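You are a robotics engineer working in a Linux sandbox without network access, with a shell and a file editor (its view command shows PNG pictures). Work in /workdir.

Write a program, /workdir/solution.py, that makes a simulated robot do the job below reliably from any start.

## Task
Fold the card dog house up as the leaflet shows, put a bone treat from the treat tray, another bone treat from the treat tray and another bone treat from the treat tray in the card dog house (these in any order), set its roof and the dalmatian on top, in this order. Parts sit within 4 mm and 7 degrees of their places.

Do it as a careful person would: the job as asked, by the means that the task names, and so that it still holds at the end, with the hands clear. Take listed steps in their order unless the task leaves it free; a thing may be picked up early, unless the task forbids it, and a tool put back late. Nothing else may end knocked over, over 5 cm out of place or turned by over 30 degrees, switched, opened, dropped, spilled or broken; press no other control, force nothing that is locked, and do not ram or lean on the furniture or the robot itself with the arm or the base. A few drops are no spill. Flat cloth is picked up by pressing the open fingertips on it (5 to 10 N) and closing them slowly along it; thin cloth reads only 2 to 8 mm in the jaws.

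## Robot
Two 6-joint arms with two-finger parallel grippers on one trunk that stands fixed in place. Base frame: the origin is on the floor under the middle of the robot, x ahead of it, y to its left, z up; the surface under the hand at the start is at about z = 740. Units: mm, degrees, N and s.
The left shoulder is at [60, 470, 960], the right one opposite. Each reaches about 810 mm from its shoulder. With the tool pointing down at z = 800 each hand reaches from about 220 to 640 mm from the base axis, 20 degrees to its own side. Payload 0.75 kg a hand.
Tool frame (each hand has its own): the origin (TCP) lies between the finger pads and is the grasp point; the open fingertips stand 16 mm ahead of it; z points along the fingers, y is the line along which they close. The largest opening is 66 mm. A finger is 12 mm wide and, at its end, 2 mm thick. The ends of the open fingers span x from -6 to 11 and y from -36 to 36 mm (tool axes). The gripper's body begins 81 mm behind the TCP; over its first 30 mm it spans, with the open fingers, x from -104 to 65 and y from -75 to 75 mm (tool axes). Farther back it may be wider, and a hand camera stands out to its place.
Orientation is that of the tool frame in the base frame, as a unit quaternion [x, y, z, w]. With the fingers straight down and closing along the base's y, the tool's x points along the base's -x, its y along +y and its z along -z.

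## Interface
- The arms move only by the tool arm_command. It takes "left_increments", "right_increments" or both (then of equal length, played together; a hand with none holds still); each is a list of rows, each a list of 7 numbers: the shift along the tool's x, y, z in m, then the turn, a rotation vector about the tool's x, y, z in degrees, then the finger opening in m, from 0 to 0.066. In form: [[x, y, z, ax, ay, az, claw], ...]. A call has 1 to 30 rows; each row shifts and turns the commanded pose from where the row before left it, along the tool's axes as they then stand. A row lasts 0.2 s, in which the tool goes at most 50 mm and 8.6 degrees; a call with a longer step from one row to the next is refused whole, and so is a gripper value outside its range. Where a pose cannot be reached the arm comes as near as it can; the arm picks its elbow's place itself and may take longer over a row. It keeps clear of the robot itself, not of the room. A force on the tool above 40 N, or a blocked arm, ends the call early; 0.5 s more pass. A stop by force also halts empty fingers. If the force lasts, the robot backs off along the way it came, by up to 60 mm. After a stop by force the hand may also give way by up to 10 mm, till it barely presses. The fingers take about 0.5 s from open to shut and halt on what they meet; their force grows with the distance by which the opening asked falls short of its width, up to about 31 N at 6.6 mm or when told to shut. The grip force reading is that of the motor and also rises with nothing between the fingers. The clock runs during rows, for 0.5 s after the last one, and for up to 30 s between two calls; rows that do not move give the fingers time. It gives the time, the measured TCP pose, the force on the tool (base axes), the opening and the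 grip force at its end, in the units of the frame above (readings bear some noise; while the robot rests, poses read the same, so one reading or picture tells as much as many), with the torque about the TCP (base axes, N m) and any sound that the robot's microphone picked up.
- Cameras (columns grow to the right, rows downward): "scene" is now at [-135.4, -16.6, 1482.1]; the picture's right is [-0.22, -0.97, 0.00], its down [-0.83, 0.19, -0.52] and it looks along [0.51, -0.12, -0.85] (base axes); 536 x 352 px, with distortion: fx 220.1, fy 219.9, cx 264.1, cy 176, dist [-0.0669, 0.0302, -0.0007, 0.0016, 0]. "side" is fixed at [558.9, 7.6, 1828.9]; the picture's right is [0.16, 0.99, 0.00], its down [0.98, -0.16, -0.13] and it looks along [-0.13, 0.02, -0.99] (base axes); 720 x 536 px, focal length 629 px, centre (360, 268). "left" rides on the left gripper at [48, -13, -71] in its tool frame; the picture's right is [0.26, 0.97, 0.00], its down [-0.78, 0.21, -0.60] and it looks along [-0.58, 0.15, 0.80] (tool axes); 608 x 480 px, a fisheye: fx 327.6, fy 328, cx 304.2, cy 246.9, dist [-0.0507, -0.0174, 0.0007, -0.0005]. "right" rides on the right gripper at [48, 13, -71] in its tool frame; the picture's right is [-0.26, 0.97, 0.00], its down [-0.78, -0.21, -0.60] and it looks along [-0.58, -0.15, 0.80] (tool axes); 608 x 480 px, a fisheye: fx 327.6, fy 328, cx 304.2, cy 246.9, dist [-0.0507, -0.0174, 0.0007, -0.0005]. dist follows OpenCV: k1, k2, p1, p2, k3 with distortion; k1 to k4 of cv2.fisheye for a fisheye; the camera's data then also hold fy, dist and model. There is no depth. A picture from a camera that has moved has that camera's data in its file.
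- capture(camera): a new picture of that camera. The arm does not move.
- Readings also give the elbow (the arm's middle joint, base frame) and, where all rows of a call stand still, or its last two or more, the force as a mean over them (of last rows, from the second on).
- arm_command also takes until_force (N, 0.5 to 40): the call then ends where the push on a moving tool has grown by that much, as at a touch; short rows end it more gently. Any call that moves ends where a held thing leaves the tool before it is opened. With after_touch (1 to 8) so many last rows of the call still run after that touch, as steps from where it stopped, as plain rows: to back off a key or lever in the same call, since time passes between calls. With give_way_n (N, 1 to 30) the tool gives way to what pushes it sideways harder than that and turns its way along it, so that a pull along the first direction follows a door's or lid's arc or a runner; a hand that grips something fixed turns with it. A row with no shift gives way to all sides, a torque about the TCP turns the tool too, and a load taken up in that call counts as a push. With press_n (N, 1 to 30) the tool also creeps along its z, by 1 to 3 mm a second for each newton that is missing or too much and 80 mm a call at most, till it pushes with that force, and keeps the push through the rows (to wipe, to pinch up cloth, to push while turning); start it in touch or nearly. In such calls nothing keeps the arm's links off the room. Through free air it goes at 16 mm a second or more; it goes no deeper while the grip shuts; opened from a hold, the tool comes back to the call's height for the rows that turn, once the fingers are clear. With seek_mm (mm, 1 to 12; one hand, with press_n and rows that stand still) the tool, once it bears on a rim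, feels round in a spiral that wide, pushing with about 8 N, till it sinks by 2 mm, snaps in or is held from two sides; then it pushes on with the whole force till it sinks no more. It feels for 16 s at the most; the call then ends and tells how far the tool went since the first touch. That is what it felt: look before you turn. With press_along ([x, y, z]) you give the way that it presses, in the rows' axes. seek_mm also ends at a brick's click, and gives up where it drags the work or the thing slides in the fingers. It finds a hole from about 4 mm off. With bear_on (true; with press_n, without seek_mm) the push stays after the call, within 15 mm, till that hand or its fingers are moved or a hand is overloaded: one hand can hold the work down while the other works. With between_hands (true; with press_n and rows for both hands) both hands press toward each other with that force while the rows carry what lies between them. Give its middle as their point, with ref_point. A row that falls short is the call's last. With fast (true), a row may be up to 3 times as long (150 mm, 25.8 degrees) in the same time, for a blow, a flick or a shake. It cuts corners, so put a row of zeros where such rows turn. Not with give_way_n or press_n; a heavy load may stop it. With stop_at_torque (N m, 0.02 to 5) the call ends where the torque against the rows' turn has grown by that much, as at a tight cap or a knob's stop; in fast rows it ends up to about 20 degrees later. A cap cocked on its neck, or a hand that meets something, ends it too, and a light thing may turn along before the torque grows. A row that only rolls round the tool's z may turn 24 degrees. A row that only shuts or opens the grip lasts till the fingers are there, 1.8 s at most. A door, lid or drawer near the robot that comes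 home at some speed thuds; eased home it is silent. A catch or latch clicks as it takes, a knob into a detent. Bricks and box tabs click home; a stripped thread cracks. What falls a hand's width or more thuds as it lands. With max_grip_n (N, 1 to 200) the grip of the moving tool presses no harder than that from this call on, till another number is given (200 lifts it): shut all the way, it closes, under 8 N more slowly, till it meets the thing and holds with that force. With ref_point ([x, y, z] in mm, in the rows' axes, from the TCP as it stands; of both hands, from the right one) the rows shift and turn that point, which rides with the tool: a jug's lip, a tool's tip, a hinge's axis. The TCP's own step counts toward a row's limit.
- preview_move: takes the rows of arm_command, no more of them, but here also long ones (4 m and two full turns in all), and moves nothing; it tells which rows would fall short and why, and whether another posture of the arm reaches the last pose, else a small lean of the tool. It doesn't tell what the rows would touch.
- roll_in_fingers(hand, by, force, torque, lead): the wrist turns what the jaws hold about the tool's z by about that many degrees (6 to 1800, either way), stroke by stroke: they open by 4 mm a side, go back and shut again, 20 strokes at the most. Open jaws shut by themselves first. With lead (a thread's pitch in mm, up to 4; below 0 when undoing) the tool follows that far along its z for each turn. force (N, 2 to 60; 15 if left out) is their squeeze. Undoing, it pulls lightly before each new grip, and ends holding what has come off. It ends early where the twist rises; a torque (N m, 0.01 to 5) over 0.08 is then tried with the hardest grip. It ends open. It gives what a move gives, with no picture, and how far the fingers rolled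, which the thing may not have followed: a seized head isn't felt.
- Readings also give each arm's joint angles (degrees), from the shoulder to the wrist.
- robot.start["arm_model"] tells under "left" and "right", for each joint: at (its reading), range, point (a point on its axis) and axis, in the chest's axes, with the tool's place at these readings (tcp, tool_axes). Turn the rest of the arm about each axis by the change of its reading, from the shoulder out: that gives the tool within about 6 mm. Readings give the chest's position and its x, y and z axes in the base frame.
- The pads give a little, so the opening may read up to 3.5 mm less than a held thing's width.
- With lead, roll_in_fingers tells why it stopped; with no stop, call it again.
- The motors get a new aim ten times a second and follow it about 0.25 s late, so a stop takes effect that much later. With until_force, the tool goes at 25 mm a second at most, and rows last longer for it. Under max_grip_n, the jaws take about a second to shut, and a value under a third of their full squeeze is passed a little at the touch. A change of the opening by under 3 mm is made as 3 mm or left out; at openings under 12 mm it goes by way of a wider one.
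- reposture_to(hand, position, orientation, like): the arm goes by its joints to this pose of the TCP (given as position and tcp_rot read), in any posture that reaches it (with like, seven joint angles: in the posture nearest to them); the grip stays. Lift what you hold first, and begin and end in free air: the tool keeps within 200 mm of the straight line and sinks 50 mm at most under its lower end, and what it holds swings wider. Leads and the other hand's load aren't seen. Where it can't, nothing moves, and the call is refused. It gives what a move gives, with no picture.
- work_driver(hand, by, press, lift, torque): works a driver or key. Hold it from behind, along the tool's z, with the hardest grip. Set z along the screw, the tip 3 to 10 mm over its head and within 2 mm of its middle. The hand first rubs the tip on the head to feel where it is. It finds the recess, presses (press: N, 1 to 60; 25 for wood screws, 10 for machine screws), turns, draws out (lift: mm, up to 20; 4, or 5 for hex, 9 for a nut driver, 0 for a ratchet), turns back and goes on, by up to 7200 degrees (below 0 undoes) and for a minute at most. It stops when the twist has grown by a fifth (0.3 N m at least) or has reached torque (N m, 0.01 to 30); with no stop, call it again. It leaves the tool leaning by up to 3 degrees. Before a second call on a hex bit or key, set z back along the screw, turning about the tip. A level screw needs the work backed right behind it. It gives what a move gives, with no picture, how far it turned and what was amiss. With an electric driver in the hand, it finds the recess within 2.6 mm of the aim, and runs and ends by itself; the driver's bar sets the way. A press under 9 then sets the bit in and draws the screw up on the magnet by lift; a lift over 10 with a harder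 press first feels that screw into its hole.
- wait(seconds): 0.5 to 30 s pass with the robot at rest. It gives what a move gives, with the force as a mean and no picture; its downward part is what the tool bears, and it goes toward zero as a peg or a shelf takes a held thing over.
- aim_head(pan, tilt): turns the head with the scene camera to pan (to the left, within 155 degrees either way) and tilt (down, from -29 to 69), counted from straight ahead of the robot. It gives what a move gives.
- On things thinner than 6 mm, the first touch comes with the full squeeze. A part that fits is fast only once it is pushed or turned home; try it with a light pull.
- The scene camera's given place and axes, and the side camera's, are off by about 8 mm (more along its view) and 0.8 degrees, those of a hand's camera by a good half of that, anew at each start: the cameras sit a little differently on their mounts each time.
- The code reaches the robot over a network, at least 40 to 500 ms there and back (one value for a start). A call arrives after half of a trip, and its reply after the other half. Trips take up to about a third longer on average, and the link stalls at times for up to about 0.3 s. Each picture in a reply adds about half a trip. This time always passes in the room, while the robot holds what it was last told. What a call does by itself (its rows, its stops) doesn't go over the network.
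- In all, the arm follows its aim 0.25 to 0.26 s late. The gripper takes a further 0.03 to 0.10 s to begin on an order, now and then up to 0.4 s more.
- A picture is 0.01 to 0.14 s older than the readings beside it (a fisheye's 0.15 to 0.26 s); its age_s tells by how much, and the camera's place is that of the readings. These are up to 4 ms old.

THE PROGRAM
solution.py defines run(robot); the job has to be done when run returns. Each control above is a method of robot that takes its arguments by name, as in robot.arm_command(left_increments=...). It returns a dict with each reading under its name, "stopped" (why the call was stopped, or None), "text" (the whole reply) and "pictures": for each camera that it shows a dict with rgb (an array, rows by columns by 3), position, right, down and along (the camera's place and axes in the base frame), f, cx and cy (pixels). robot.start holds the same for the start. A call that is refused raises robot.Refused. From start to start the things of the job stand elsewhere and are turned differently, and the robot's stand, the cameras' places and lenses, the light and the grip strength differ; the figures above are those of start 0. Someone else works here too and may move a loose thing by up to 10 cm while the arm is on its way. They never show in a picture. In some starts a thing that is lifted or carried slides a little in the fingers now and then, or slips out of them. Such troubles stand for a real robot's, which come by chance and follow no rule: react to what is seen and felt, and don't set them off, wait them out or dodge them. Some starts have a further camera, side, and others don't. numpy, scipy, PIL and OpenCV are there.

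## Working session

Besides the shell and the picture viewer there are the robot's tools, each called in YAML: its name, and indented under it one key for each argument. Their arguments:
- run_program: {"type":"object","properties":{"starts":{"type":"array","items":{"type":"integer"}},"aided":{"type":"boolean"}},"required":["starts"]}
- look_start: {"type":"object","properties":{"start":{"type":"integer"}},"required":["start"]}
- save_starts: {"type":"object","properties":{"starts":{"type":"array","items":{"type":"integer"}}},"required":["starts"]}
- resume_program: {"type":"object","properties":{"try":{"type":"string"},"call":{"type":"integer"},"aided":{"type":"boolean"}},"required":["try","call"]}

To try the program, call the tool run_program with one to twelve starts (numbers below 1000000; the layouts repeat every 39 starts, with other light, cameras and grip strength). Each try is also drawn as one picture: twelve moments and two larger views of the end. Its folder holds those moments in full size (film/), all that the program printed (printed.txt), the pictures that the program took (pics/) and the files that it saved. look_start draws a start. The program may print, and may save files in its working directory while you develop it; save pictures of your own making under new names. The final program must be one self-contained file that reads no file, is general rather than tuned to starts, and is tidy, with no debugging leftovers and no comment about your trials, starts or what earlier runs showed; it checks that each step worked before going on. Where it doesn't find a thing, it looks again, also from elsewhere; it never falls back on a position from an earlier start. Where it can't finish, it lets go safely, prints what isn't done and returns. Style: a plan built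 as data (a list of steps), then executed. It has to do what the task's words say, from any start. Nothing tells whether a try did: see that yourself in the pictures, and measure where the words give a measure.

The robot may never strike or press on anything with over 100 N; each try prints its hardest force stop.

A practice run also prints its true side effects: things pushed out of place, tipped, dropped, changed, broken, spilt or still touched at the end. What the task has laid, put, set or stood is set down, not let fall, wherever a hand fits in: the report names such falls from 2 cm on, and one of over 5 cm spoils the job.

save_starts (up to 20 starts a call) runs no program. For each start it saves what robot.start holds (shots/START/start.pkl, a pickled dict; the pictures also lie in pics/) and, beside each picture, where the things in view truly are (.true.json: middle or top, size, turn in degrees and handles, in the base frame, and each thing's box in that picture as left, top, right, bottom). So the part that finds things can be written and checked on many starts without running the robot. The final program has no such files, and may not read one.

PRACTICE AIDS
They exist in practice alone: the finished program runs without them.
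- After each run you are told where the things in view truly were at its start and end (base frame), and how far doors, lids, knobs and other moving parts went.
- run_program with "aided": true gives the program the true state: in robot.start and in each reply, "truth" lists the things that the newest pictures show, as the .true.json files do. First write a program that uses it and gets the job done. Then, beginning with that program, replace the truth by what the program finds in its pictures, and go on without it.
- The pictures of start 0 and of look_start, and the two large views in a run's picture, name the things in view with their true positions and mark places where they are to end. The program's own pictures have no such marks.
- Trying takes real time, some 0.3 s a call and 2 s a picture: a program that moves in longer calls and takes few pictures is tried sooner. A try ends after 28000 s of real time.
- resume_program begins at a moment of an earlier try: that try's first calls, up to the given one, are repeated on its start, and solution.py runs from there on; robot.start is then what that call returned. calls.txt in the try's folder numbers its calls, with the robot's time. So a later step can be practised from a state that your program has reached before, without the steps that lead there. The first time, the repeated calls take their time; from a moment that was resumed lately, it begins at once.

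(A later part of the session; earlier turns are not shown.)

```bash
cd /workdir && cat src/a_geom.py src/b_camera.py src/c_arm.py
```

```text
"""Folds the card dog house, fills it with three treats, and sets its roof and the dalmatian on top."""
import collections
import copy
import functools
import itertools

import cv2
import numpy as np
from scipy.ndimage import gaussian_filter1d
from scipy.optimize import least_squares
from scipy.spatial.transform import Rotation

# ---------------------------------------------------------------- geometry (mm, degrees)

TABLE = 740.0
UP = np.array([0.0, 0.0, 1.0])


def vec(*values):
    return np.array(values, float)


def unit(v):
    v = np.asarray(v, float)
    return v / (np.linalg.norm(v, axis=-1, keepdims=True) + 1e-12)


def sin(a):
    return np.sin(np.radians(a))


def cos(a):
    return np.cos(np.radians(a))


def atan2(y, x):
    return np.degrees(np.arctan2(y, x))


def wrap(a, period=360.0):
    return (a + period / 2) % period - period / 2


def rx(a):
    c, s = cos(a), sin(a)
    return np.array([[1, 0, 0], [0, c, -s], [0, s, c]])


def ry(a):
    c, s = cos(a), sin(a)
    return np.array([[c, 0, s], [0, 1, 0], [-s, 0, c]])


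def rz(a):
    c, s = cos(a), sin(a)
    return np.array([[c, -s, 0], [s, c, 0], [0, 0, 1]])


def rot(rotvec):
    return cv2.Rodrigues(np.radians(np.asarray(rotvec, float)))[0]


def rotvec(R):
    return Rotation.from_matrix(R).as_rotvec(degrees=True)


def aim(z, x):
    """The axes with this z, and with x as near to the given direction as may be."""
    z = unit(z)
    x = unit(np.asarray(x, float) - z * np.dot(x, z))
    return np.column_stack([x, np.cross(z, x), z])


class Frame:
    """A rigid pose: origin p and axes R."""

    def __init__(self, p=(0, 0, 0), R=np.eye(3)):
        self.p, self.R = np.array(p, float), np.array(R, float)

    def __matmul__(self, other):
        return Frame(self.p + self.R @ other.p, self.R @ other.R)

    def __call__(self, points):
        return np.asarray(points, float) @ self.R.T + self.p

    def inv(self):
        return Frame(-self.R.T @ self.p, self.R.T)

    def shifted(self, d):
        return Frame(self.p + d, self.R)

    def nudged(self, six):
        """Shifted by the first three numbers and turned about its origin by the last three."""
        return Frame(self.p + six[:3], rot(six[3:]) @ self.R)

    def towards(self, other, share):
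        return Frame(self.p + share * (other.p - self.p), self.R @ rot(share * rotvec(self.R.T @ other.R)))


def hinged(point, R):
    """The motion that turns by R about a point."""
    return Frame(np.asarray(point, float) - R @ point, R)


# ---------------------------------------------------------------- arm kinematics

SIDE = {"left": 1, "right": -1}
UPPER_ARM, FOREARM, HAND, ELBOW_SET = 305.9, 300.0, 200.0, 11.23
JOINT_LOW = vec(-170, -100, 14, -170, 12, -170)
JOINT_HIGH = vec(170, 68, 170, 170, 122, 170)
REACH = 596.0


def shoulder(hand):
    return vec(60, 470 * SIDE[hand], 960)


def links(hand, q):
    """The frames at the elbow, at the wrist and at the TCP."""
    s = SIDE[hand]
    R = rz(-s * q[0]) @ ry(q[1])
    elbow = Frame(shoulder(hand) + R @ vec(59.55, 0, 300), R @ ry(q[2]))
    wrist = Frame(elbow([0, 0, FOREARM]), elbow.R @ rz(-s * q[3]) @ ry(q[4]))
    return elbow, wrist, Frame(wrist([0, 0, HAND]), wrist.R @ rz(-s * q[5]))


def forward(hand, q):
    return links(hand, q)[2]


def inverse(hand, pose):
    """The joint angles for a pose, and the distance from shoulder to wrist that it needs."""
    s = SIDE[hand]
    w = pose.p - HAND * pose.R[:, 2] - shoulder(hand)
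    reach = np.linalg.norm(w)
    d = min(reach, UPPER_ARM + FOREARM - 0.01)
    raised = np.degrees(np.arccos((UPPER_ARM ** 2 + d * d - FOREARM ** 2) / (2 * UPPER_ARM * d)))
    bent = 180 - np.degrees(np.arccos((UPPER_ARM ** 2 + FOREARM ** 2 - d * d) / (2 * UPPER_ARM * FOREARM)))
    azimuth = atan2(w[1], w[0])
    q1, q2 = np.degrees(np.arccos(w[2] / reach)) - raised - ELBOW_SET, bent + ELBOW_SET
    M = (rz(azimuth) @ ry(q1 + q2)).T @ pose.R
    pitch = np.degrees(np.arccos(np.clip(M[2, 2], -1, 1)))
    return vec(-s * azimuth, q1, q2, -s * atan2(M[1, 2], M[0, 2]), pitch, -s * atan2(M[2, 1], -M[2, 0])), reach


def joint_axes(hand, q):
    """Each joint's axis and a point on it."""
    s = SIDE[hand]
    elbow, wrist, _ = links(hand, q)
    axes = [-s * UP, elbow.R[:, 1], elbow.R[:, 1], -s * elbow.R[:, 2], wrist.R[:, 1], -s * wrist.R[:, 2]]
    return np.array(axes), np.array([shoulder(hand)] * 2 + [elbow.p] + [wrist.p] * 3)


def levers(hand, q, point):
    """The way that a point of the tool goes per radian of each joint."""
    axes, origins = joint_axes(hand, q)
    return np.cross(axes, point - origins)


# ---------------------------------------------------------------- cameras

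MAT_COLOUR = vec(0.7, 1, 0.865)


class Camera:
    """A picture with its lens and its pose (x right, y down, z along the view)."""

    def __init__(self, picture):
        u, _, vt = np.linalg.svd(np.array([picture["right"], picture["down"], picture["along"]], float).T)
        self.pose = Frame(picture["position"], u @ vt)
        self.f = vec(picture["f"], picture.get("fy", picture["f"]))
        self.centre = vec(picture["cx"], picture["cy"])
        self.fisheye = picture.get("model") == "fisheye"
        self.k = np.array(picture.get("dist", [0] * 5), float)
        self.rgb = np.asarray(picture["rgb"])
        self.cache = {}

    def at(self, pose):
        other = copy.copy(self)
        other.pose = pose
        return other

    def project(self, points):
        Q = (np.asarray(points, float) - self.pose.p) @ self.pose.R
        k = self.k
        if self.fisheye:
            r = np.hypot(Q[..., 0], Q[..., 1]) + 1e-9
            t = np.minimum(np.arctan2(r, Q[..., 2]), 1.45)
            t2 = t * t
            ab = Q[..., :2] * (t * (1 + t2 * (k[0] + t2 * (k[1] + t2 * (k[2] + t2 * k[3])))) / r)[..., None]
        else:
            ab = self._distort(np.clip(Q[..., :2] / np.maximum(Q[..., 2:], 1e-3), -2, 2))
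        return ab * self.f + self.centre

    def _distort(self, ab):
        k, a, b = self.k, ab[..., 0], ab[..., 1]
        r2 = a * a + b * b
        d = 1 + r2 * (k[0] + r2 * (k[1] + r2 * k[4]))
        return np.stack([a * d + 2 * k[2] * a * b + k[3] * (r2 + 2 * a * a),
                         b * d + k[2] * (r2 + 2 * b * b) + 2 * k[3] * a * b], -1)

    def rays(self, pixels):
        seen = (np.asarray(pixels, float) - self.centre) / self.f
        k = self.k
        if self.fisheye:
            r = np.linalg.norm(seen, axis=-1, keepdims=True) + 1e-9
            t = r.copy()
            for _ in range(8):
                t2 = t * t
                t = np.minimum(r / (1 + t2 * (k[0] + t2 * (k[1] + t2 * (k[2] + t2 * k[3])))), 1.5)
            local = np.concatenate([seen / r * np.sin(t), np.cos(t)], -1)
        else:
            ab = seen.copy()
            for _ in range(10):
                ab = ab + seen - self._distort(ab)
            local = unit(np.concatenate([ab, np.ones_like(ab[..., :1])], -1))
        return local @ self.pose.R.T

    def on_level(self, pixels, z):
        """Where the pixels' rays meet the level z."""
        rays = self.rays(pixels)
        return self.pose.p + rays * ((z - self.pose.p[2]) / np.minimum(rays[..., 2:], -1e-3))

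    def shows(self, points, border=4):
        uv = self.project(points)
        return np.all((uv > border) & (uv < np.array(self.rgb.shape[1::-1]) - 1 - border), -1)

    def across(self, points, tangents, outward):
        """The pixels of edge points, and the picture's directions across the edges, pointing outward."""
        uv = self.project(points)
        t = self.project(points + 0.1 * tangents) - uv
        n = unit(np.stack([-t[:, 1], t[:, 0]], 1))
        flip = np.sum((self.project(points + 0.1 * outward) - uv) * n, 1) < 0
        return uv, np.where(flip[:, None], -n, n)

    def layer(self, name):
        """A smoothed channel of the picture, or the mask of a material."""
        if not self.cache:
            self.cache.update(materials(self.rgb))
        return self.cache[name]

    def read(self, name, points):
        return sample(self.layer(name), self.project(points))


def balanced(rgb):
    """The picture, smoothed and freed of its colour cast by way of the green mat."""
    smooth = cv2.GaussianBlur(rgb.astype(np.float32), (0, 0), 0.8)
    r, g, b = cv2.split(smooth)
    mat = (r < 0.85 * g) & (b < g) & (g > 35)
    if mat.mean() < 0.02:
        return smooth
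    return smooth * np.clip(MAT_COLOUR / np.median(smooth[mat] / g[mat, None], 0), 0.85, 1.15).astype(np.float32)


def materials(rgb):
    smooth = balanced(rgb)
    r, g, b = cv2.split(smooth)
    warm, yellow = (r - g) / (r + g + 8), (r - b) / (r + b + 8)
    masks = {"card": (warm < 0.22) & ((warm > 0.015) & (yellow > 0.06) & (r > 55) | (warm > 0.05) & (yellow > 0.16) & (r > 30)),
             "mat": (warm < -0.07) & (g > 30),
             "roof": (warm > 0.27) & (r > 45) & (g - b < 0.12 * r),
             "brown": (warm > 0.13) & (r > 45) & (g - b > 0.14 * r),
             "wood": (warm > 0.04) & (yellow > 0.15) & (g - b > 0.12 * r),
             "pale": (np.abs(warm) < 0.05) & (np.abs(yellow) < 0.1) & (g > 55)}
    layers = {name: mask.astype(np.float32) for name, mask in masks.items()}
    square = np.ones((5, 5), np.uint8)
    high, low = cv2.dilate(r, square), cv2.erode(r, square)
    grey = smooth.mean(2)
    around = cv2.GaussianBlur(grey, (0, 0), 5)
    return {"red": r, "green": g, "grey": grey, "warmth": 200 * warm, **layers,
            "spots": (around - cv2.GaussianBlur(grey, (0, 0), 1.3)) / (around + 15),
            "lit": (np.maximum(masks["card"], masks["mat"])).astype(np.float32),
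            "contrast": cv2.GaussianBlur(np.minimum((high - low) / (high + 20) / 0.4, 1), (0, 0), 1)}


def sample(image, uv):
    flat = np.asarray(uv, np.float32).reshape(-1, 2)
    width = 4096
    padded = np.zeros((-(-max(len(flat), 1) // width) * width, 2), np.float32)
    padded[:len(flat)] = flat
    values = cv2.remap(image, padded.reshape(-1, width, 2), None, cv2.INTER_LINEAR)
    return values.reshape(len(padded), *image.shape[2:])[:len(flat)].reshape(uv.shape[:-1] + image.shape[2:])


def scan(uv, n, span):
    """Steps along short lines across edges, and the pixels at these steps."""
    steps = np.arange(-span, span + 0.01, 0.5)
    return steps, uv[:, None] + n[:, None] * steps[:, None]


def slope(image, lines):
    """The rise per pixel along scan lines."""
    return 2 * gaussian_filter1d(sample(image, lines), 1.5, axis=1, order=1, mode="nearest")


def summit(score, steps):
    """The place and height of each row's highest score."""
    i = np.clip(score.argmax(1), 1, len(steps) - 2)
    a, b, c = (score[np.arange(len(i)), i + k] for k in (-1, 0, 1))
    return steps[i] + 0.5 * np.clip(0.5 * (a - c) / np.minimum(a - 2 * b + c, -1e-9), -1, 1), b


# ---------------------------------------------------------------- hand cameras against the fingers

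TIP = vec(2.6, 0, 15.6)


def nominal_mount(hand):
    s = SIDE[hand]
    return Frame(vec(48, -13 * s, -71), aim(vec(-0.5765, 0.1527 * s, 0.8027), vec(0.256 * s, 0.9667, 0)))


def finger_outline(opening):
    """Points, tangents and outward directions of the fingers' outline as the hand's camera sees it."""
    points, outward = [], []
    for s in (1, -1):
        pad = opening / 2 - 0.34
        back, front, share = np.arange(2, 26, 1.5), np.arange(2, 44, 2.5), np.linspace(0.15, 0.85, 8)
        points += [np.stack([7.39 + 0.21 * back, s * (pad + 2.71 + 0.41 * back), TIP[2] - back], 1),
                   np.stack([-2.13 - 0.35 * front, s * (pad + 0.1 * front), TIP[2] - front], 1),
                   np.stack([-2.13 + 9.52 * share, s * pad + 0 * share, TIP[2] + 0 * share], 1)]
        outward += [np.tile(o, (len(p), 1)) for o, p in zip(([0.7, 0.7 * s, 0.3], [-1, 0, 0.3], [0, 0, 1]), points[-3:])]
    return np.vstack(points), np.vstack([np.gradient(p, axis=0) for p in points]), np.vstack(outward)


def find_mount(camera, hand, opening):
    """The camera's pose in the tool frame, and the share of the fingers' outline that bears it out."""
    nominal = nominal_mount(hand)
    points, tangents, outward = finger_outline(opening)
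    grey = camera.layer("grey")
    dark = np.log(np.minimum(cv2.GaussianBlur(grey, (0, 0), 1.3), 75) + 10)
    _, n = camera.at(nominal).across(points, tangents, outward)
    shift = np.zeros(3)
    for step, count in ((1.5, 9), (0.5, 3)):
        axis = step * np.arange(-count, count + 1)
        grid = shift + np.stack(np.meshgrid(axis, axis, axis), -1).reshape(-1, 3)
        uv = camera.at(nominal).project(points - grid[:, None])
        shift = grid[(sample(dark, uv + 3 * n) - sample(dark, uv - 3 * n)).sum(1).argmax()]
    six = np.r_[shift, 0, 0, 0]
    for span in (6, 3):
        uv, n = camera.at(nominal.nudged(six)).across(points, tangents, outward)
        steps, lines = scan(uv, n, span)
        offset, rise = summit(slope(grey, lines) / (1 + (sample(grey, lines - 3 * n[:, None]) / 55) ** 4), steps)
        seen = uv + n * offset[:, None]

        def misfit(x):
            gaps = np.sum((camera.at(nominal.nudged(x)).project(points) - seen) * n, 1)[rise > 5]
            return np.r_[gaps / 0.8, x[:3] / 8, x[3:] / 0.6]
        six = least_squares(misfit, six, loss="cauchy").x
    return nominal.nudged(six), np.sum(np.abs(misfit(six)[:-6]) < 1) / len(points)


# ---------------------------------------------------------------- what is known

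class Belief:
    """Named blocks of numbers with one joint covariance: the arms' errors and the things' poses."""

    def __init__(self):
        self.x, self.P, self.index = np.zeros(0), np.zeros((0, 0)), {}

    def __getitem__(self, name):
        return self.x[self.index[name]]

    def set(self, name, mean, sigma):
        n = len(mean)
        if name not in self.index:
            self.index[name] = np.arange(len(self.x), len(self.x) + n)
            self.x, self.P = np.r_[self.x, np.zeros(n)], np.pad(self.P, (0, n))
        i = self.index[name]
        self.x[i], self.P[i, :], self.P[:, i] = mean, 0, 0
        self.P[i, i] = np.square(sigma)

    def sigma(self, name):
        i = self.index[name]
        return np.sqrt(self.P[i, i])

    def loosen(self, name, sigma):
        i = self.index[name]
        self.P[i, i] += np.square(sigma)

    def fade(self, name, keep, sigma):
        """Lets a block drift back toward zero with the given spread."""
        i = self.index[name]
        self.x[i] *= keep
        self.P[i, :] *= keep
        self.P[:, i] *= keep
        self.loosen(name, np.sqrt(1 - keep ** 2) * np.asarray(sigma))

    def copy(self):
        return copy.deepcopy(self)

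    def adopt(self, other):
        self.x, self.P, self.index = other.x.copy(), other.P.copy(), dict(other.index)

    def refine(self, prior, names, misfit, soft=1.5, rounds=3):
        """Fits the named blocks to residuals (in units of their noise), starting from the present values."""
        i = np.concatenate([self.index[name] for name in names])
        stiffness = np.linalg.inv(prior.P[np.ix_(i, i)])
        for _ in range(rounds):
            r = misfit()
            J = np.empty((len(r), len(i)))
            for column, k in enumerate(i):
                self.x[k] += 0.01
                J[:, column] = (misfit() - r) / 0.01
                self.x[k] -= 0.01
            w = 1 / (1 + (r / soft) ** 2)
            H = J.T @ (J * w[:, None]) + stiffness
            self.x[i] -= np.linalg.solve(H, J.T @ (w * r) + stiffness @ (self.x[i] - prior.x[i]))
        gain = prior.P[:, i] @ stiffness
        self.x = prior.x + gain @ (self.x[i] - prior.x[i])
        P = prior.P - gain @ (prior.P[np.ix_(i, i)] - np.linalg.inv(H)) @ gain.T
        self.P = (P + P.T) / 2


# ---------------------------------------------------------------- one arm

STICTION = vec(0.13, 0.80, 0.36, 0.22, 0.22, 0.15)      # degrees by which each joint trails its command
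SOFTNESS = vec(1.33, 0.22, 0.25, 5.4, 1.5, 5.5)         # degrees per N m
ERROR_MEAN = vec(0, 0, 0, 0, 0, 0, 0.7, 0, 0, 0, 0.38, 0, 0, 0, 0)
ERROR_SIGMA = vec(0.7, 0.4, 0.4, 3, 3, 3, 0.3, 0.3, 1, 0.1, 0.15, 0.3, 5, 5, 3)
PLAY_SIGMA = vec(0.7, 0.7, 0.6, 0.2, 0.2, 0.2)


class Goal:
    """A true pose of the TCP, with the opening (None: as before) and a force to exert at the fingertips."""

    def __init__(self, pose, opening=None, push=(0, 0, 0)):
        self.pose, self.opening, self.push = pose, opening, np.array(push, float)

    def within(self, frame):
        return Goal(frame @ self.pose, self.opening, frame.R @ self.push)

    def shifted(self, d):
        return Goal(self.pose.shifted(d), self.opening, self.push)


def touch(point, R, opening, finger=0, push=(0, 0, 0)):
    """The goal that puts a fingertip (1 or -1 along the tool's y; 0: midway between them) at a point."""
    return Goal(Frame(np.asarray(point, float) - R @ (TIP + vec(0, finger * opening / 2, 0)), R), opening, push)


class Arm:
    """Turns true poses into commands, allowing for the readings' errors, for sag and for friction."""

    def __init__(self, hand, belief, reply):
        self.hand, self.belief = hand, belief
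        self.blocks = [hand + " error", hand + " play"]
        belief.set(self.blocks[0], ERROR_MEAN, ERROR_SIGMA)
        belief.set(self.blocks[1], np.zeros(6), PLAY_SIGMA)
        self.mount = nominal_mount(hand)
        self.read(reply)
        self.command = self.reading
        self.opening = self.width
        self.trim = np.zeros(6)
        self.wanted, self.heading, self.push = self.q.copy(), np.zeros(6), np.zeros(3)
        self.looked_from = self.q.copy()

    def read(self, reply):
        hand = self.hand
        self.reading = Frame(reply[hand + "_position"], Rotation.from_quat(reply[hand + "_tcp_rot"]).as_matrix())
        self.q = inverse(hand, self.reading)[0]
        self.force = np.array(reply[hand + "_ft_force"], float)
        self.width = float(reply[hand + "_gripper_width"])

    def true_pose(self, q, belief=None):
        error, play = ((belief or self.belief)[name] for name in self.blocks)
        pose = forward(self.hand, q + error[:6]) @ Frame(error[6:9], rot(error[9:12]))
        return pose.shifted(error[12:]).nudged(play)

    def joints_for(self, pose):
        error, play = (self.belief[name] for name in self.blocks)
        plain = pose.nudged(-play).shifted(-error[12:]) @ Frame(error[6:9], rot(error[9:12])).inv()
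        q, reach = inverse(self.hand, plain)
        return q - error[:6], reach

    def margin(self, pose):
        """How far inside the arm's range a pose lies; below zero it is out of it."""
        q, reach = self.joints_for(pose)
        margin = min(np.min(q - JOINT_LOW), np.min(JOINT_HIGH - q), (REACH - reach) / 2)
        return min(margin, gap_to_stand(hand_balls(self.hand, pose, 20))) if pose.p[0] < 330 else margin

    @property
    def pose(self):
        return self.true_pose(self.q)

    @property
    def target(self):
        return self.true_pose(self.wanted)

    def lead(self, q, heading, push):
        """The angles by which the command has to lead the joints."""
        tip = forward(self.hand, q)(TIP)
        lever = levers(self.hand, q, tip) / 1000
        sag = vec(0, 0.55 - 1.9 * sin(q[1] + ELBOW_SET), 0, 4.5 * lever[3, 2], -0.7 + 2.5 * lever[4, 2], 0)
        return self.trim + sag + STICTION * heading + SOFTNESS * (lever @ push)

    def step(self, q, push, opening):
        """The rows that take the arm on to these joint angles."""
        change = q - self.wanted
        self.heading = np.where(np.abs(change) > 0.02, np.sign(change), self.heading)
        self.wanted, self.push, self.opening = q, push, opening
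        return forward(self.hand, q + self.lead(q, self.heading, push))

    def learn(self, moved):
        """Corrects the lead by what the joints that moved in free air fell short."""
        self.trim = np.clip(self.trim + np.where(moved, 0.7, 0) * np.clip(self.wanted - self.q, -2, 2), -3, 3)


# ---------------------------------------------------------------- both arms

class Stopped(Exception):
    """A move was cut short."""


class Body:
    """The robot: moves, pictures and sounds."""

    def __init__(self, robot):
        self.robot, self.reply, self.belief = robot, robot.start, Belief()
        self.arms = {hand: Arm(hand, self.belief, robot.start) for hand in SIDE}
        self.clicks = 0

    def take(self, reply):
        self.reply = reply
        self.clicks += str(reply.get("heard", "")).count("click")
        for arm in self.arms.values():
            arm.read(reply)
            if "commanded pose is now the measured" in reply["text"]:
                arm.command, arm.wanted, arm.push = arm.reading, arm.q.copy(), np.zeros(3)

    def picture(self, name):
        for arm in self.arms.values():
            way = np.abs(arm.q - arm.looked_from).sum()
            if way > 0.5:
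                self.belief.fade(arm.blocks[1], 0.9 * np.exp(-way / 60), PLAY_SIGMA)
                arm.looked_from = arm.q.copy()
        return Camera(self.robot.capture(camera=name)["pictures"][name])

    def wait(self, seconds):
        self.take(self.robot.wait(seconds=seconds))

    def play(self, tracks, **options):
        """Runs lists of (joint angles, push, opening), one a hand and all equally long, a row for each entry."""
        rows = {hand: [] for hand in tracks}
        for entries in zip(*tracks.values()):
            ends = {hand: self.arms[hand].step(*entry) for hand, entry in zip(tracks, entries)}
            starts = {hand: self.arms[hand].command for hand in tracks}
            parts = max(max(np.linalg.norm(ends[h].p - starts[h].p) / 49,
                            np.linalg.norm(rotvec(starts[h].R.T @ ends[h].R)) / 8.5) for h in tracks)
            parts = max(1, int(np.ceil(parts)))
            for hand in tracks:
                arm = self.arms[hand]
                for k in range(parts):
                    pose = starts[hand].towards(ends[hand], (k + 1) / parts)
                    change, arm.command = arm.command.inv() @ pose, pose
                    rows[hand].append([*map(float, change.p / 1000), *map(float, rotvec(change.R)),
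                                       float(np.clip(arm.opening, 0, 66)) / 1000])
        for first in range(0, len(rows[next(iter(rows))]), 30):
            self.take(self.robot.arm_command(**{h + "_increments": r[first:first + 30] for h, r in rows.items()}, **options))
            if self.reply["stopped"]:
                raise Stopped(self.reply["stopped"])

    def move(self, speed=25, turn=6, rest=0, free=False, options=None, **goals):
        """Takes the hands along straight lines through their goals, by at most speed and turn a row."""
        goals = {hand: way if isinstance(way, list) else [way] for hand, way in goals.items()}
        goals = {hand: [g if isinstance(g, Goal) else Goal(g) for g in way] for hand, way in goals.items()}
        arms = [self.arms[hand] for hand in goals]
        before = {arm.hand: arm.q for arm in arms}
        last = {arm.hand: Goal(arm.target, arm.opening, arm.push) for arm in arms}
        tracks = {hand: [] for hand in goals}
        for stage in zip(*goals.values()):
            count = max(max(np.linalg.norm(g.pose.p - last[h].pose.p) / speed, np.linalg.norm(g.push - last[h].push) / 6,
                            np.linalg.norm(rotvec(g.pose.R.T @ last[h].pose.R)) / turn) for h, g in zip(goals, stage))
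            count = max(1, int(np.ceil(count)))
            for arm, goal in zip(arms, stage):
                start = last[arm.hand]
                opening = start.opening if goal.opening is None else goal.opening
                for share in np.arange(1, count + 1) / count:
                    q, reach = arm.joints_for(start.pose.towards(goal.pose, share))
                    if reach > REACH + 8 or np.any(q < JOINT_LOW - 4) or np.any(q > JOINT_HIGH + 4):
                        raise Stopped(f"out of the {arm.hand} arm's range")
                    tracks[arm.hand].append((q, start.push + share * (goal.push - start.push), opening))
                last[arm.hand] = Goal(goal.pose, opening, goal.push)
        self.play({hand: track + track[-1:] * rest for hand, track in tracks.items()}, **(options or {}))
        if free:
            for arm in arms:
                arm.learn(np.abs(arm.q - before[arm.hand]) > 0.15)

    def swing(self, **goals):
        """Takes the hands to their goals by their joints, slowing toward the end and never sagging on the way."""
        arms = [self.arms[hand] for hand in goals]
        before, ends = [arm.q for arm in arms], [arm.joints_for(goals[arm.hand].pose)[0] for arm in arms]
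        count = int(max(max(np.max(np.abs(end - arm.wanted) / vec(4, 4, 5, 7, 6, 8)),
                            np.linalg.norm(goals[arm.hand].pose.p - arm.target.p) / 38) for arm, end in zip(arms, ends))) + 2
        tracks = {}
        for arm, end in zip(arms, ends):
            opening = arm.opening if goals[arm.hand].opening is None else goals[arm.hand].opening
            floor = min(lowest(arm.hand, arm.true_pose(q)) for q in (arm.wanted, end))
            tracks[arm.hand] = []
            for share in np.r_[np.arange(1, count) / (count - 0.6), 1]:
                q = arm.wanted + share * (end - arm.wanted)
                sag = floor - lowest(arm.hand, arm.true_pose(q))
                if sag > 1:
                    q = np.clip(arm.joints_for(arm.true_pose(q).shifted(sag * UP))[0], q - 25, q + 25)
                tracks[arm.hand].append((q, np.zeros(3), opening))
        self.play(tracks)
        for arm, q in zip(arms, before):
            arm.learn(np.abs(arm.q - q) > 0.15)

    def settle(self, hand, pose, tolerance=0.7, tries=4):
        """Brings a free hand to a pose, joint by joint, and leaves the joints in the middle of their slack."""
        arm = self.arms[hand]
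        q = arm.joints_for(pose)[0]
        for _ in range(tries):
            if np.linalg.norm(arm.pose(TIP) - pose(TIP)) < tolerance or arm.force[2] > 14:
                break
            before, short = arm.q, q - arm.q
            matters = np.abs(short) * np.linalg.norm(levers(hand, q, pose(TIP)), axis=1).clip(100) / 57.3 > tolerance / 3
            arm.wanted, arm.heading = q, np.where(matters, np.sign(short), 0)
            self.play({hand: [(q, np.zeros(3), arm.opening)] * 2})
            arm.learn(matters | (np.abs(arm.q - before) > 0.15))
        if np.linalg.norm(arm.pose(TIP) - pose(TIP)) > tolerance + 5:
            arm.trim[:] = 0
            raise Stopped(f"the {hand} hand doesn't get to its place")
```

```bash
cd /workdir && cat src/d_house.py src/e_see.py src/f_room.py
```

```text
# ---------------------------------------------------------------- the card house

CARD = 2.0
GABLE_HINGE, GABLE_APEX = 56.1, 159.3
EAR_HINGE, WALL_HINGE, TOP_HINGE, INNER_HINGE, WALL_END = 68.5, 70.8, 122.8, 127.5, 178.3
ENDS = (-1, 1)
HINGES = ([("gable", sy) for sy in ENDS] + [("ear", sx, sy) for sx in ENDS for sy in ENDS]
          + [(part, sx) for sx in ENDS for part in ("outer", "top", "inner")])


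def panel_shapes():
    """Each panel's corners in the flat blank; the door is in the gable at -y."""
    shapes = {("base",): [(WALL_HINGE, -GABLE_HINGE), (WALL_HINGE, GABLE_HINGE),
                          (-WALL_HINGE, GABLE_HINGE), (-WALL_HINGE, -GABLE_HINGE)]}
    for s in ENDS:
        shapes["gable", s] = np.multiply([(-EAR_HINGE, GABLE_HINGE), (EAR_HINGE, GABLE_HINGE), (EAR_HINGE, 112.6),
                                          (0, GABLE_APEX), (-EAR_HINGE, 112.6)], (1, s))
        for part, x0, y0, x1, y1 in (("outer", WALL_HINGE, 56.3, TOP_HINGE, 56.3), ("top", TOP_HINGE, 53.3, INNER_HINGE, 53),
                                     ("inner", INNER_HINGE, 53, WALL_END, 50.3)):
            shapes[part, s] = np.multiply([(x0, y0), (x0, -y0), (x1, -y1), (x1, y1)], (s, 1))
        for sy in ENDS:
            shapes["ear", s, sy] = np.multiply([(EAR_HINGE, 106.3), (EAR_HINGE, 57.6), (120.3, 58.3), (120.3, 90.3),
                                                (95, 104)], (s, sy))
    return {name: np.c_[np.array(corners, float), np.zeros(len(corners))] for name, corners in shapes.items()}


SHAPES = panel_shapes()


def panel_frames(angles):
    """For each panel, the motion from the flat blank to its place; angles as in HINGES."""
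    a = dict(zip(HINGES, angles))
    frames = {("base",): Frame()}
    for s in ENDS:
        frames["gable", s] = hinged(vec(0, s * GABLE_HINGE, 0), rx(s * a["gable", s]))
        for sx in ENDS:
            frames["ear", sx, s] = frames["gable", s] @ hinged(vec(sx * EAR_HINGE, 0, 0), ry(-sx * a["ear", sx, s]))
        chain = Frame()
        for part, x in (("outer", WALL_HINGE), ("top", TOP_HINGE), ("inner", INNER_HINGE)):
            chain = frames[part, s] = chain @ hinged(vec(s * x, 0, 0), ry(-s * a[part, s]))
    return frames


def within(corners, points):
    """Which points lie over a convex outline."""
    sides, to = np.roll(corners, -1, 0) - corners, points[:, None] - corners
    turn = sides[:, 0] * to[..., 1] - sides[:, 1] * to[..., 0]
    return np.all(turn > 0, 1) | np.all(turn < 0, 1)


def blank_edges(spacing=5.0):
    """Points along the panels' edges and the base's slots: panel, point, tangent, outward direction."""
    rows = []
    for name, corners in SHAPES.items():
        for a, b in zip(corners, np.roll(corners, -1, 0)):
            length, t = np.linalg.norm(b - a), unit(b - a)
            out = np.cross(t, UP) * np.sign(np.cross(t, UP) @ (a - corners.mean(0)))
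            count = int((length - 6) / spacing)
            rows += [(name, a + t * s, t, out) for s in np.linspace(3, length - 3, max(count + 1, 0)) if length > 12]
    for sx in ENDS:
        for y in (-38, -33, -27, -22, 22, 27, 33, 38):
            rows += [(("base",), vec(sx * 66.3 + e * 1.7, y, 0), vec(0, 1, 0), vec(-e, 0, 0)) for e in ENDS]
    names = list(SHAPES)
    return (np.array([names.index(r[0]) for r in rows]), *(np.array([r[k] for r in rows]) for k in (1, 2, 3)))


EDGE_PANEL, EDGE_POINT, EDGE_TANGENT, EDGE_OUT = blank_edges()
EDGE_IS_CUT = ~np.any([within(corners, EDGE_POINT + 3 * EDGE_OUT) for corners in SHAPES.values()], 0)


def on_table(x, y, yaw):
    return Frame(vec(x, y, TABLE + CARD / 2), rz(yaw))


def placed_panels(belief, folds=None):
    """Rotations and origins of all panels, in the order of SHAPES."""
    house, frames = on_table(*belief["house"]), panel_frames(belief["folds"] if folds is None else folds)
    placed = [house @ frames[name] for name in SHAPES]
    return np.array([f.R for f in placed]), np.array([f.p for f in placed])


def on_panels(panels, local, which=slice(None)):
    """Points that belong to the edge points, taken from the flat blank to their places."""
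    R, p = (part[EDGE_PANEL[which]] for part in panels)
    return np.einsum("nij,nj->ni", R, local[which]) + p


def turned_with_panels(panels, directions):
    return np.einsum("nij,nj->ni", panels[0][EDGE_PANEL], directions)


def hidden_by_panels(eye, points, panels, skip=-1):
    """Which points lie behind a panel other than their own, seen from the eye."""
    hidden = np.zeros(len(points), bool)
    for k, (corners, R, p) in enumerate(zip(SHAPES.values(), *panels)):
        e, local = (eye - p) @ R, (points - p) @ R
        share = e[2] / (e[2] - local[:, 2] + 1e-9)
        crossed = within(corners, e + share[:, None] * (local - e))
        hidden |= crossed & (share > 0) & (share < 1) & (np.abs(local[:, 2]) > 1.5) & (skip != k)
    return hidden


# ---------------------------------------------------------------- fitting models to pictures

class View:
    """A picture whose camera pose follows the belief."""

    def __init__(self, camera, arm=None):
        self.camera, self.arm = camera, arm
        self.q = None if arm is None else arm.q.copy()
        self.blocks = arm.blocks if arm else ["head"]

    def posed(self, belief):
        if self.arm is None:
            return self.camera.at(self.camera.pose.nudged(belief["head"]))
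        return self.camera.at(self.arm.true_pose(self.q, belief) @ self.arm.mount)


def fit(belief, view, model, spans=(12, 7, 4, 3), guess=None):
    """Refines the belief with one picture of a model, starting from a guessed pose; returns the matches that agree."""
    prior, blocks = belief.copy(), list(dict.fromkeys([*view.blocks, *model.blocks]))
    if guess is not None:
        corners = model.corners[view.posed(belief).shows(guess(model.corners), -60)]
        pixels = view.posed(belief).project(guess(corners))
        belief.refine(prior, blocks, lambda: (view.posed(belief).project(model.pose(corners)) - pixels).ravel() / 2, soft=50, rounds=4)
    for span in spans:
        points, seen, n = model.match(view.posed(belief), span)
        if len(seen) < 8:
            belief.adopt(prior)
            return 0

        def misfit():
            return np.sum((view.posed(belief).project(points()) - seen) * n, 1)
        belief.refine(prior, blocks, misfit, soft=max(0.6, span / 5), rounds=2)
    return int(np.sum(np.abs(misfit()) < 1))


def search(pose, judge, reach, step, turns, lifts=(0,), plane=np.eye(3)):
    """The best of a grid of shifts and turns of a pose in a plane; judge(axes, places) scores many places at once."""
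    shifts = step * np.arange(-(reach // step), reach // step + 1)
    places = pose.p + np.stack(np.meshgrid(shifts, shifts, lifts), -1).reshape(-1, 3) @ plane.T
    best = (-np.inf, pose)
    for turn in turns:
        R = rot(turn * plane[:, 2]) @ pose.R
        score = judge(R, places[:, None])
        if score.max() > best[0]:
            best = (score.max(), Frame(places[score.argmax()], R))
    return best


def box_corners(*half):
    return np.stack(np.meshgrid(*[(-h, 0, h) for h in half]), -1).reshape(-1, 3).astype(float)


# ---------------------------------------------------------------- seeing the house

class House:
    """The card's pose on the table and the angles of its folds."""

    blocks = ["house", "folds"]
    corners = box_corners(70, 56, 0)

    def __init__(self, belief):
        self.belief = belief
        belief.set("house", [400, 0, 0], [200, 200, 90])
        belief.set("folds", np.zeros(len(HINGES)), np.full(len(HINGES), 0.2))

    @property
    def pose(self):
        return on_table(*self.place)

    @property
    def place(self):
        return self.belief["house"]

    @property
    def finished(self):
        return self.belief["folds"].min() > 75

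    @property
    def footprint(self):
        return self.pose.inv()(on_panels(placed_panels(self.belief), EDGE_POINT))[::3] * (1, 1, 0)

    def panel(self, *name):
        return self.pose @ panel_frames(self.belief["folds"])[name]

    def fold(self, *hinge):
        return self.belief["folds"][HINGES.index(hinge)]

    def set_folds(self, angles, sigma=3):
        folds, sigmas = self.belief["folds"], self.belief.sigma("folds")
        for hinge, angle in angles.items():
            folds[HINGES.index(hinge)], sigmas[HINGES.index(hinge)] = angle, sigma
        self.belief.set("folds", folds, sigmas)

    def put(self, pose, sigma):
        self.belief.set("house", [*pose.p[:2], atan2(pose.R[1, 0], pose.R[0, 0])], sigma)

    def turn_round(self):
        """Swaps the finished house's front and back in the belief."""
        self.belief.x[self.belief.index["house"][2]] += 180

    def match(self, camera, span):
        """Looks across the predicted edges for the step from card to mat."""
        panels = placed_panels(self.belief)
        normal = turned_with_panels(panels, np.tile(UP, (len(EDGE_POINT), 1)))
        facing = np.sum(unit(camera.pose.p - on_panels(panels, EDGE_POINT)) * normal, 1)
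        local = EDGE_POINT + UP * (CARD / 2 * np.sign(facing))[:, None]
        world = on_panels(panels, local)
        shown = camera.shows(world) & (np.abs(facing) > 0.1) & ~hidden_by_panels(camera.pose.p, world, panels, EDGE_PANEL)
        uv, n = camera.across(world, turned_with_panels(panels, EDGE_TANGENT), turned_with_panels(panels, EDGE_OUT))
        steps, lines = scan(uv, n, span)
        beyond = np.max([sample(camera.layer("mat"), lines + d * n[:, None]) for d in (1.5, 3, 6)], 0)
        score = -slope(camera.layer("red"), lines) * sample(camera.layer("card"), lines - 3 * n[:, None]) * beyond
        offset, strength = summit(score, steps)
        good = shown & (strength > 4)
        return lambda: on_panels(placed_panels(self.belief), local, good), (uv + n * offset[:, None])[good], n[good]

    def outline(self, eye, margin):
        """Pairs of points just inside and just outside the house's outline as seen from the eye, in its frame."""
        panels = placed_panels(self.belief)
        rim = on_panels(panels, EDGE_POINT)
        ray, out = unit(rim - eye), turned_with_panels(panels, EDGE_OUT)
        across = unit(np.cross(ray, turned_with_panels(panels, EDGE_TANGENT)))
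        across *= margin * np.sign(np.sum(across * out, 1, keepdims=True))

        def covered(points):
            return hidden_by_panels(eye, eye + 4 * (points - eye), panels)
        clear = covered(rim - across) & covered(rim - 1.5 * across) & ~covered(rim + across) & ~covered(rim + across / 2)
        return self.pose.inv()((rim - across)[clear]), self.pose.inv()((rim + across)[clear])

    def find(self, camera, reach, step, turns, lifts=(0,)):
        """The pose at which the house's outline best meets the picture's, and the share of it that does."""
        pose = self.pose

        def judge(R, places):
            eye = pose(Frame(pose.p, R).inv()(camera.pose.p))
            inside, outside = (part[::2] @ R.T + places for part in self.outline(eye, 0.8 * step))
            return (camera.read("card", inside) * camera.read("mat", outside)).sum(1) / (inside.shape[1] + 10)
        return search(pose, judge, reach, step, turns, lifts)

    def borne_out(self, camera):
        """The share of the outline in view at which the picture agrees with the belief."""
        inside, outside = (self.pose(part) for part in self.outline(camera.pose.p, 4 if camera.fisheye else 7))
        agrees = camera.read("card", inside) * camera.read("mat", outside)
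        differs = camera.read("mat", inside) + camera.read("card", outside) * camera.read("lit", inside) / 2
        return agrees.sum() / (agrees.sum() + np.minimum(differs, 1).sum() + 3)

    def judge_folds(self, camera, evidence, folds, moving):
        """How well the cut edges of the moving panels meet edges in the picture, and their faces meet card."""
        panels = placed_panels(self.belief, folds)
        mine = EDGE_IS_CUT & np.isin(EDGE_PANEL, moving)
        rim, face = (on_panels(panels, EDGE_POINT - d * EDGE_OUT, mine) for d in (0, 5))
        shown = camera.shows(rim) & ~hidden_by_panels(camera.pose.p, rim, panels, EDGE_PANEL[mine])
        shown = shown * np.maximum(camera.read("lit", rim), camera.read("lit", face))
        uv = camera.project(rim)
        length = np.linalg.norm(camera.project(on_panels(panels, EDGE_POINT + EDGE_TANGENT, mine)) - uv, axis=1)
        length *= np.linalg.norm(rim - camera.pose.p, axis=1) / camera.f[0]
        return np.sum(shown * length * sample(evidence, uv)) - np.sum(camera.read("mat", face))

    def measure(self, camera, hinges, choices):
        """Sets some folds to the choice of angles that the picture bears out best; returns its score."""
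        columns = [HINGES.index(hinge) for hinge in hinges]
        moving = [list(SHAPES).index(hinge) for hinge in hinges]
        evidence = camera.layer("contrast") - 0.5
        known = np.zeros(evidence.shape, np.uint8)
        edges = camera.project(on_panels(placed_panels(self.belief), EDGE_POINT))
        for k, name in enumerate(SHAPES):
            if k not in moving and not (name[0] == "ear" and ("gable", name[2]) in hinges):
                line = edges[EDGE_PANEL == k].round().astype(np.int32)
                steps = np.linalg.norm(np.diff(EDGE_POINT[EDGE_PANEL == k], axis=0), axis=1)
                cv2.polylines(known, np.split(line, np.flatnonzero(steps > 8) + 1), False, 1, 7)
        evidence[known > 0] = np.minimum(evidence[known > 0], 0.1)
        trials = np.tile(self.belief["folds"], (len(choices), 1))
        trials[:, columns] = np.reshape(choices, (len(choices), -1))
        scores = [self.judge_folds(camera, evidence, folds, moving) for folds in trials]
        self.set_folds(dict(zip(hinges, trials[np.argmax(scores), columns])), 2)
        return max(scores)


# ---------------------------------------------------------------- keeping clear

STAND_FRONT, STAND_TOP = 180.0, 835.0


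@functools.lru_cache(None)
def hand_shape(hand, opening):
    balls = [(52, -14 * SIDE[hand], -77, 13), (-82, 0, -112, 29), (-45, 0, -115, 18), (0, 0, -125, 34), (0, 0, -185, 38)]
    balls += [(x, y, -95, 16) for x in (-12, 8) for y in (-60, -36, -12, 12, 36, 60)]
    for s in ENDS:
        for depth in (8, 20, 35, 52, 72):
            r = 1.4 + 0.2 * depth
            balls += [(TIP[0] - 0.07 * depth + e * (3.4 + 0.08 * depth), s * (opening / 2 + 0.05 * depth + r),
                       TIP[2] - depth, r) for e in ENDS]
    return np.array(balls, float)


def hand_balls(hand, pose, opening):
    """The hand as balls: rows of x, y, z and radius."""
    balls = hand_shape(hand, round(opening))
    return np.c_[pose(balls[:, :3]), balls[:, 3]]


def lowest(hand, pose):
    balls = hand_balls(hand, pose, 66)
    return np.min(balls[:, 2] - balls[:, 3])


def gap_between(a, b):
    return np.min(np.linalg.norm(a[:, None, :3] - b[:, :3], axis=2) - a[:, None, 3] - b[:, 3])


def gap_to_stand(balls):
    return np.min(np.hypot(np.maximum(balls[:, 0] - STAND_FRONT, 0), np.maximum(balls[:, 2] - STAND_TOP, 0)) - balls[:, 3])


def gap_to_box(balls, frame, half):
    outside = np.abs(frame.inv()(balls[:, :3])) - half
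    return np.min(np.linalg.norm(np.maximum(outside, 0), axis=1) + np.minimum(outside.max(1), 0) - balls[:, 3])


def gap_to_panel(balls, frame, corners):
    local = frame.inv()(balls[:, :3])
    sides = unit(np.cross(np.roll(corners, -1, 0) - corners, UP))
    sides *= np.sign(np.sum(sides * (corners - corners.mean(0)), 1, keepdims=True))
    beside = np.maximum(np.sum((local[:, None] - corners) * sides, 2).max(1), 0)
    return np.min(np.hypot(beside, local[:, 2]) - balls[:, 3])


class Plan:
    """A map of the table seen from above, with the distance from each cell to the nearest other thing."""

    CELL = 4.0
    X, Y = np.arange(150, 800, CELL), np.arange(-700, 701, CELL)

    def __init__(self, camera, house):
        self.points = np.stack([*np.meshgrid(self.X, self.Y, indexing="ij"), np.full((len(self.X), len(self.Y)), TABLE)], -1)
        mat = camera.read("mat", self.points) > 0.5
        self.edge = np.percentile(self.X[mat[:, np.abs(self.Y) < 450].argmax(0)], 30)
        cells = self.points.reshape(-1, 3)
        own = hidden_by_panels(camera.pose.p, cells - 2 * UP, placed_panels(house.belief)).reshape(mat.shape)
        self.own = cv2.dilate(own.astype(np.uint8), np.ones((7, 7), np.uint8)) > 0
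        brightest = np.maximum(camera.read("red", self.points), camera.read("green", self.points))
        things = ~mat & ~self.own & (brightest > 70) & (self.points[..., 0] > self.edge + 16)
        self.things = cv2.morphologyEx(things.astype(np.uint8), cv2.MORPH_OPEN, np.ones((4, 4), np.uint8)) > 0
        self.distance = self.CELL * cv2.distanceTransform((~self.things).astype(np.uint8), cv2.DIST_L2, 5)

    def room(self, points):
        cells = (np.asarray(points, float)[..., :2] - (self.X[0], self.Y[0])) / self.CELL
        return sample(self.distance, np.clip(cells, 0, np.array(self.distance.shape) - 1)[..., ::-1])

    def gap(self, balls, height=115):
        """How far a hand keeps from the things on the table, taking all of them to be that high."""
        beside = self.room(balls[:, :3])
        return np.min(np.hypot(beside, np.maximum(balls[:, 2] - TABLE - height, 0)) - balls[:, 3])


def viewpoint(target, azimuth, lean, distance):
    """The pose whose camera sees a target between the open fingertips, from that azimuth and distance."""
    R = rz(azimuth) @ ry(lean) @ aim(-UP, [1, 0, 0])
    return Frame(target - R @ (vec(48, 0, -71) + distance * vec(-sin(20), 0, cos(20))), R)
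```

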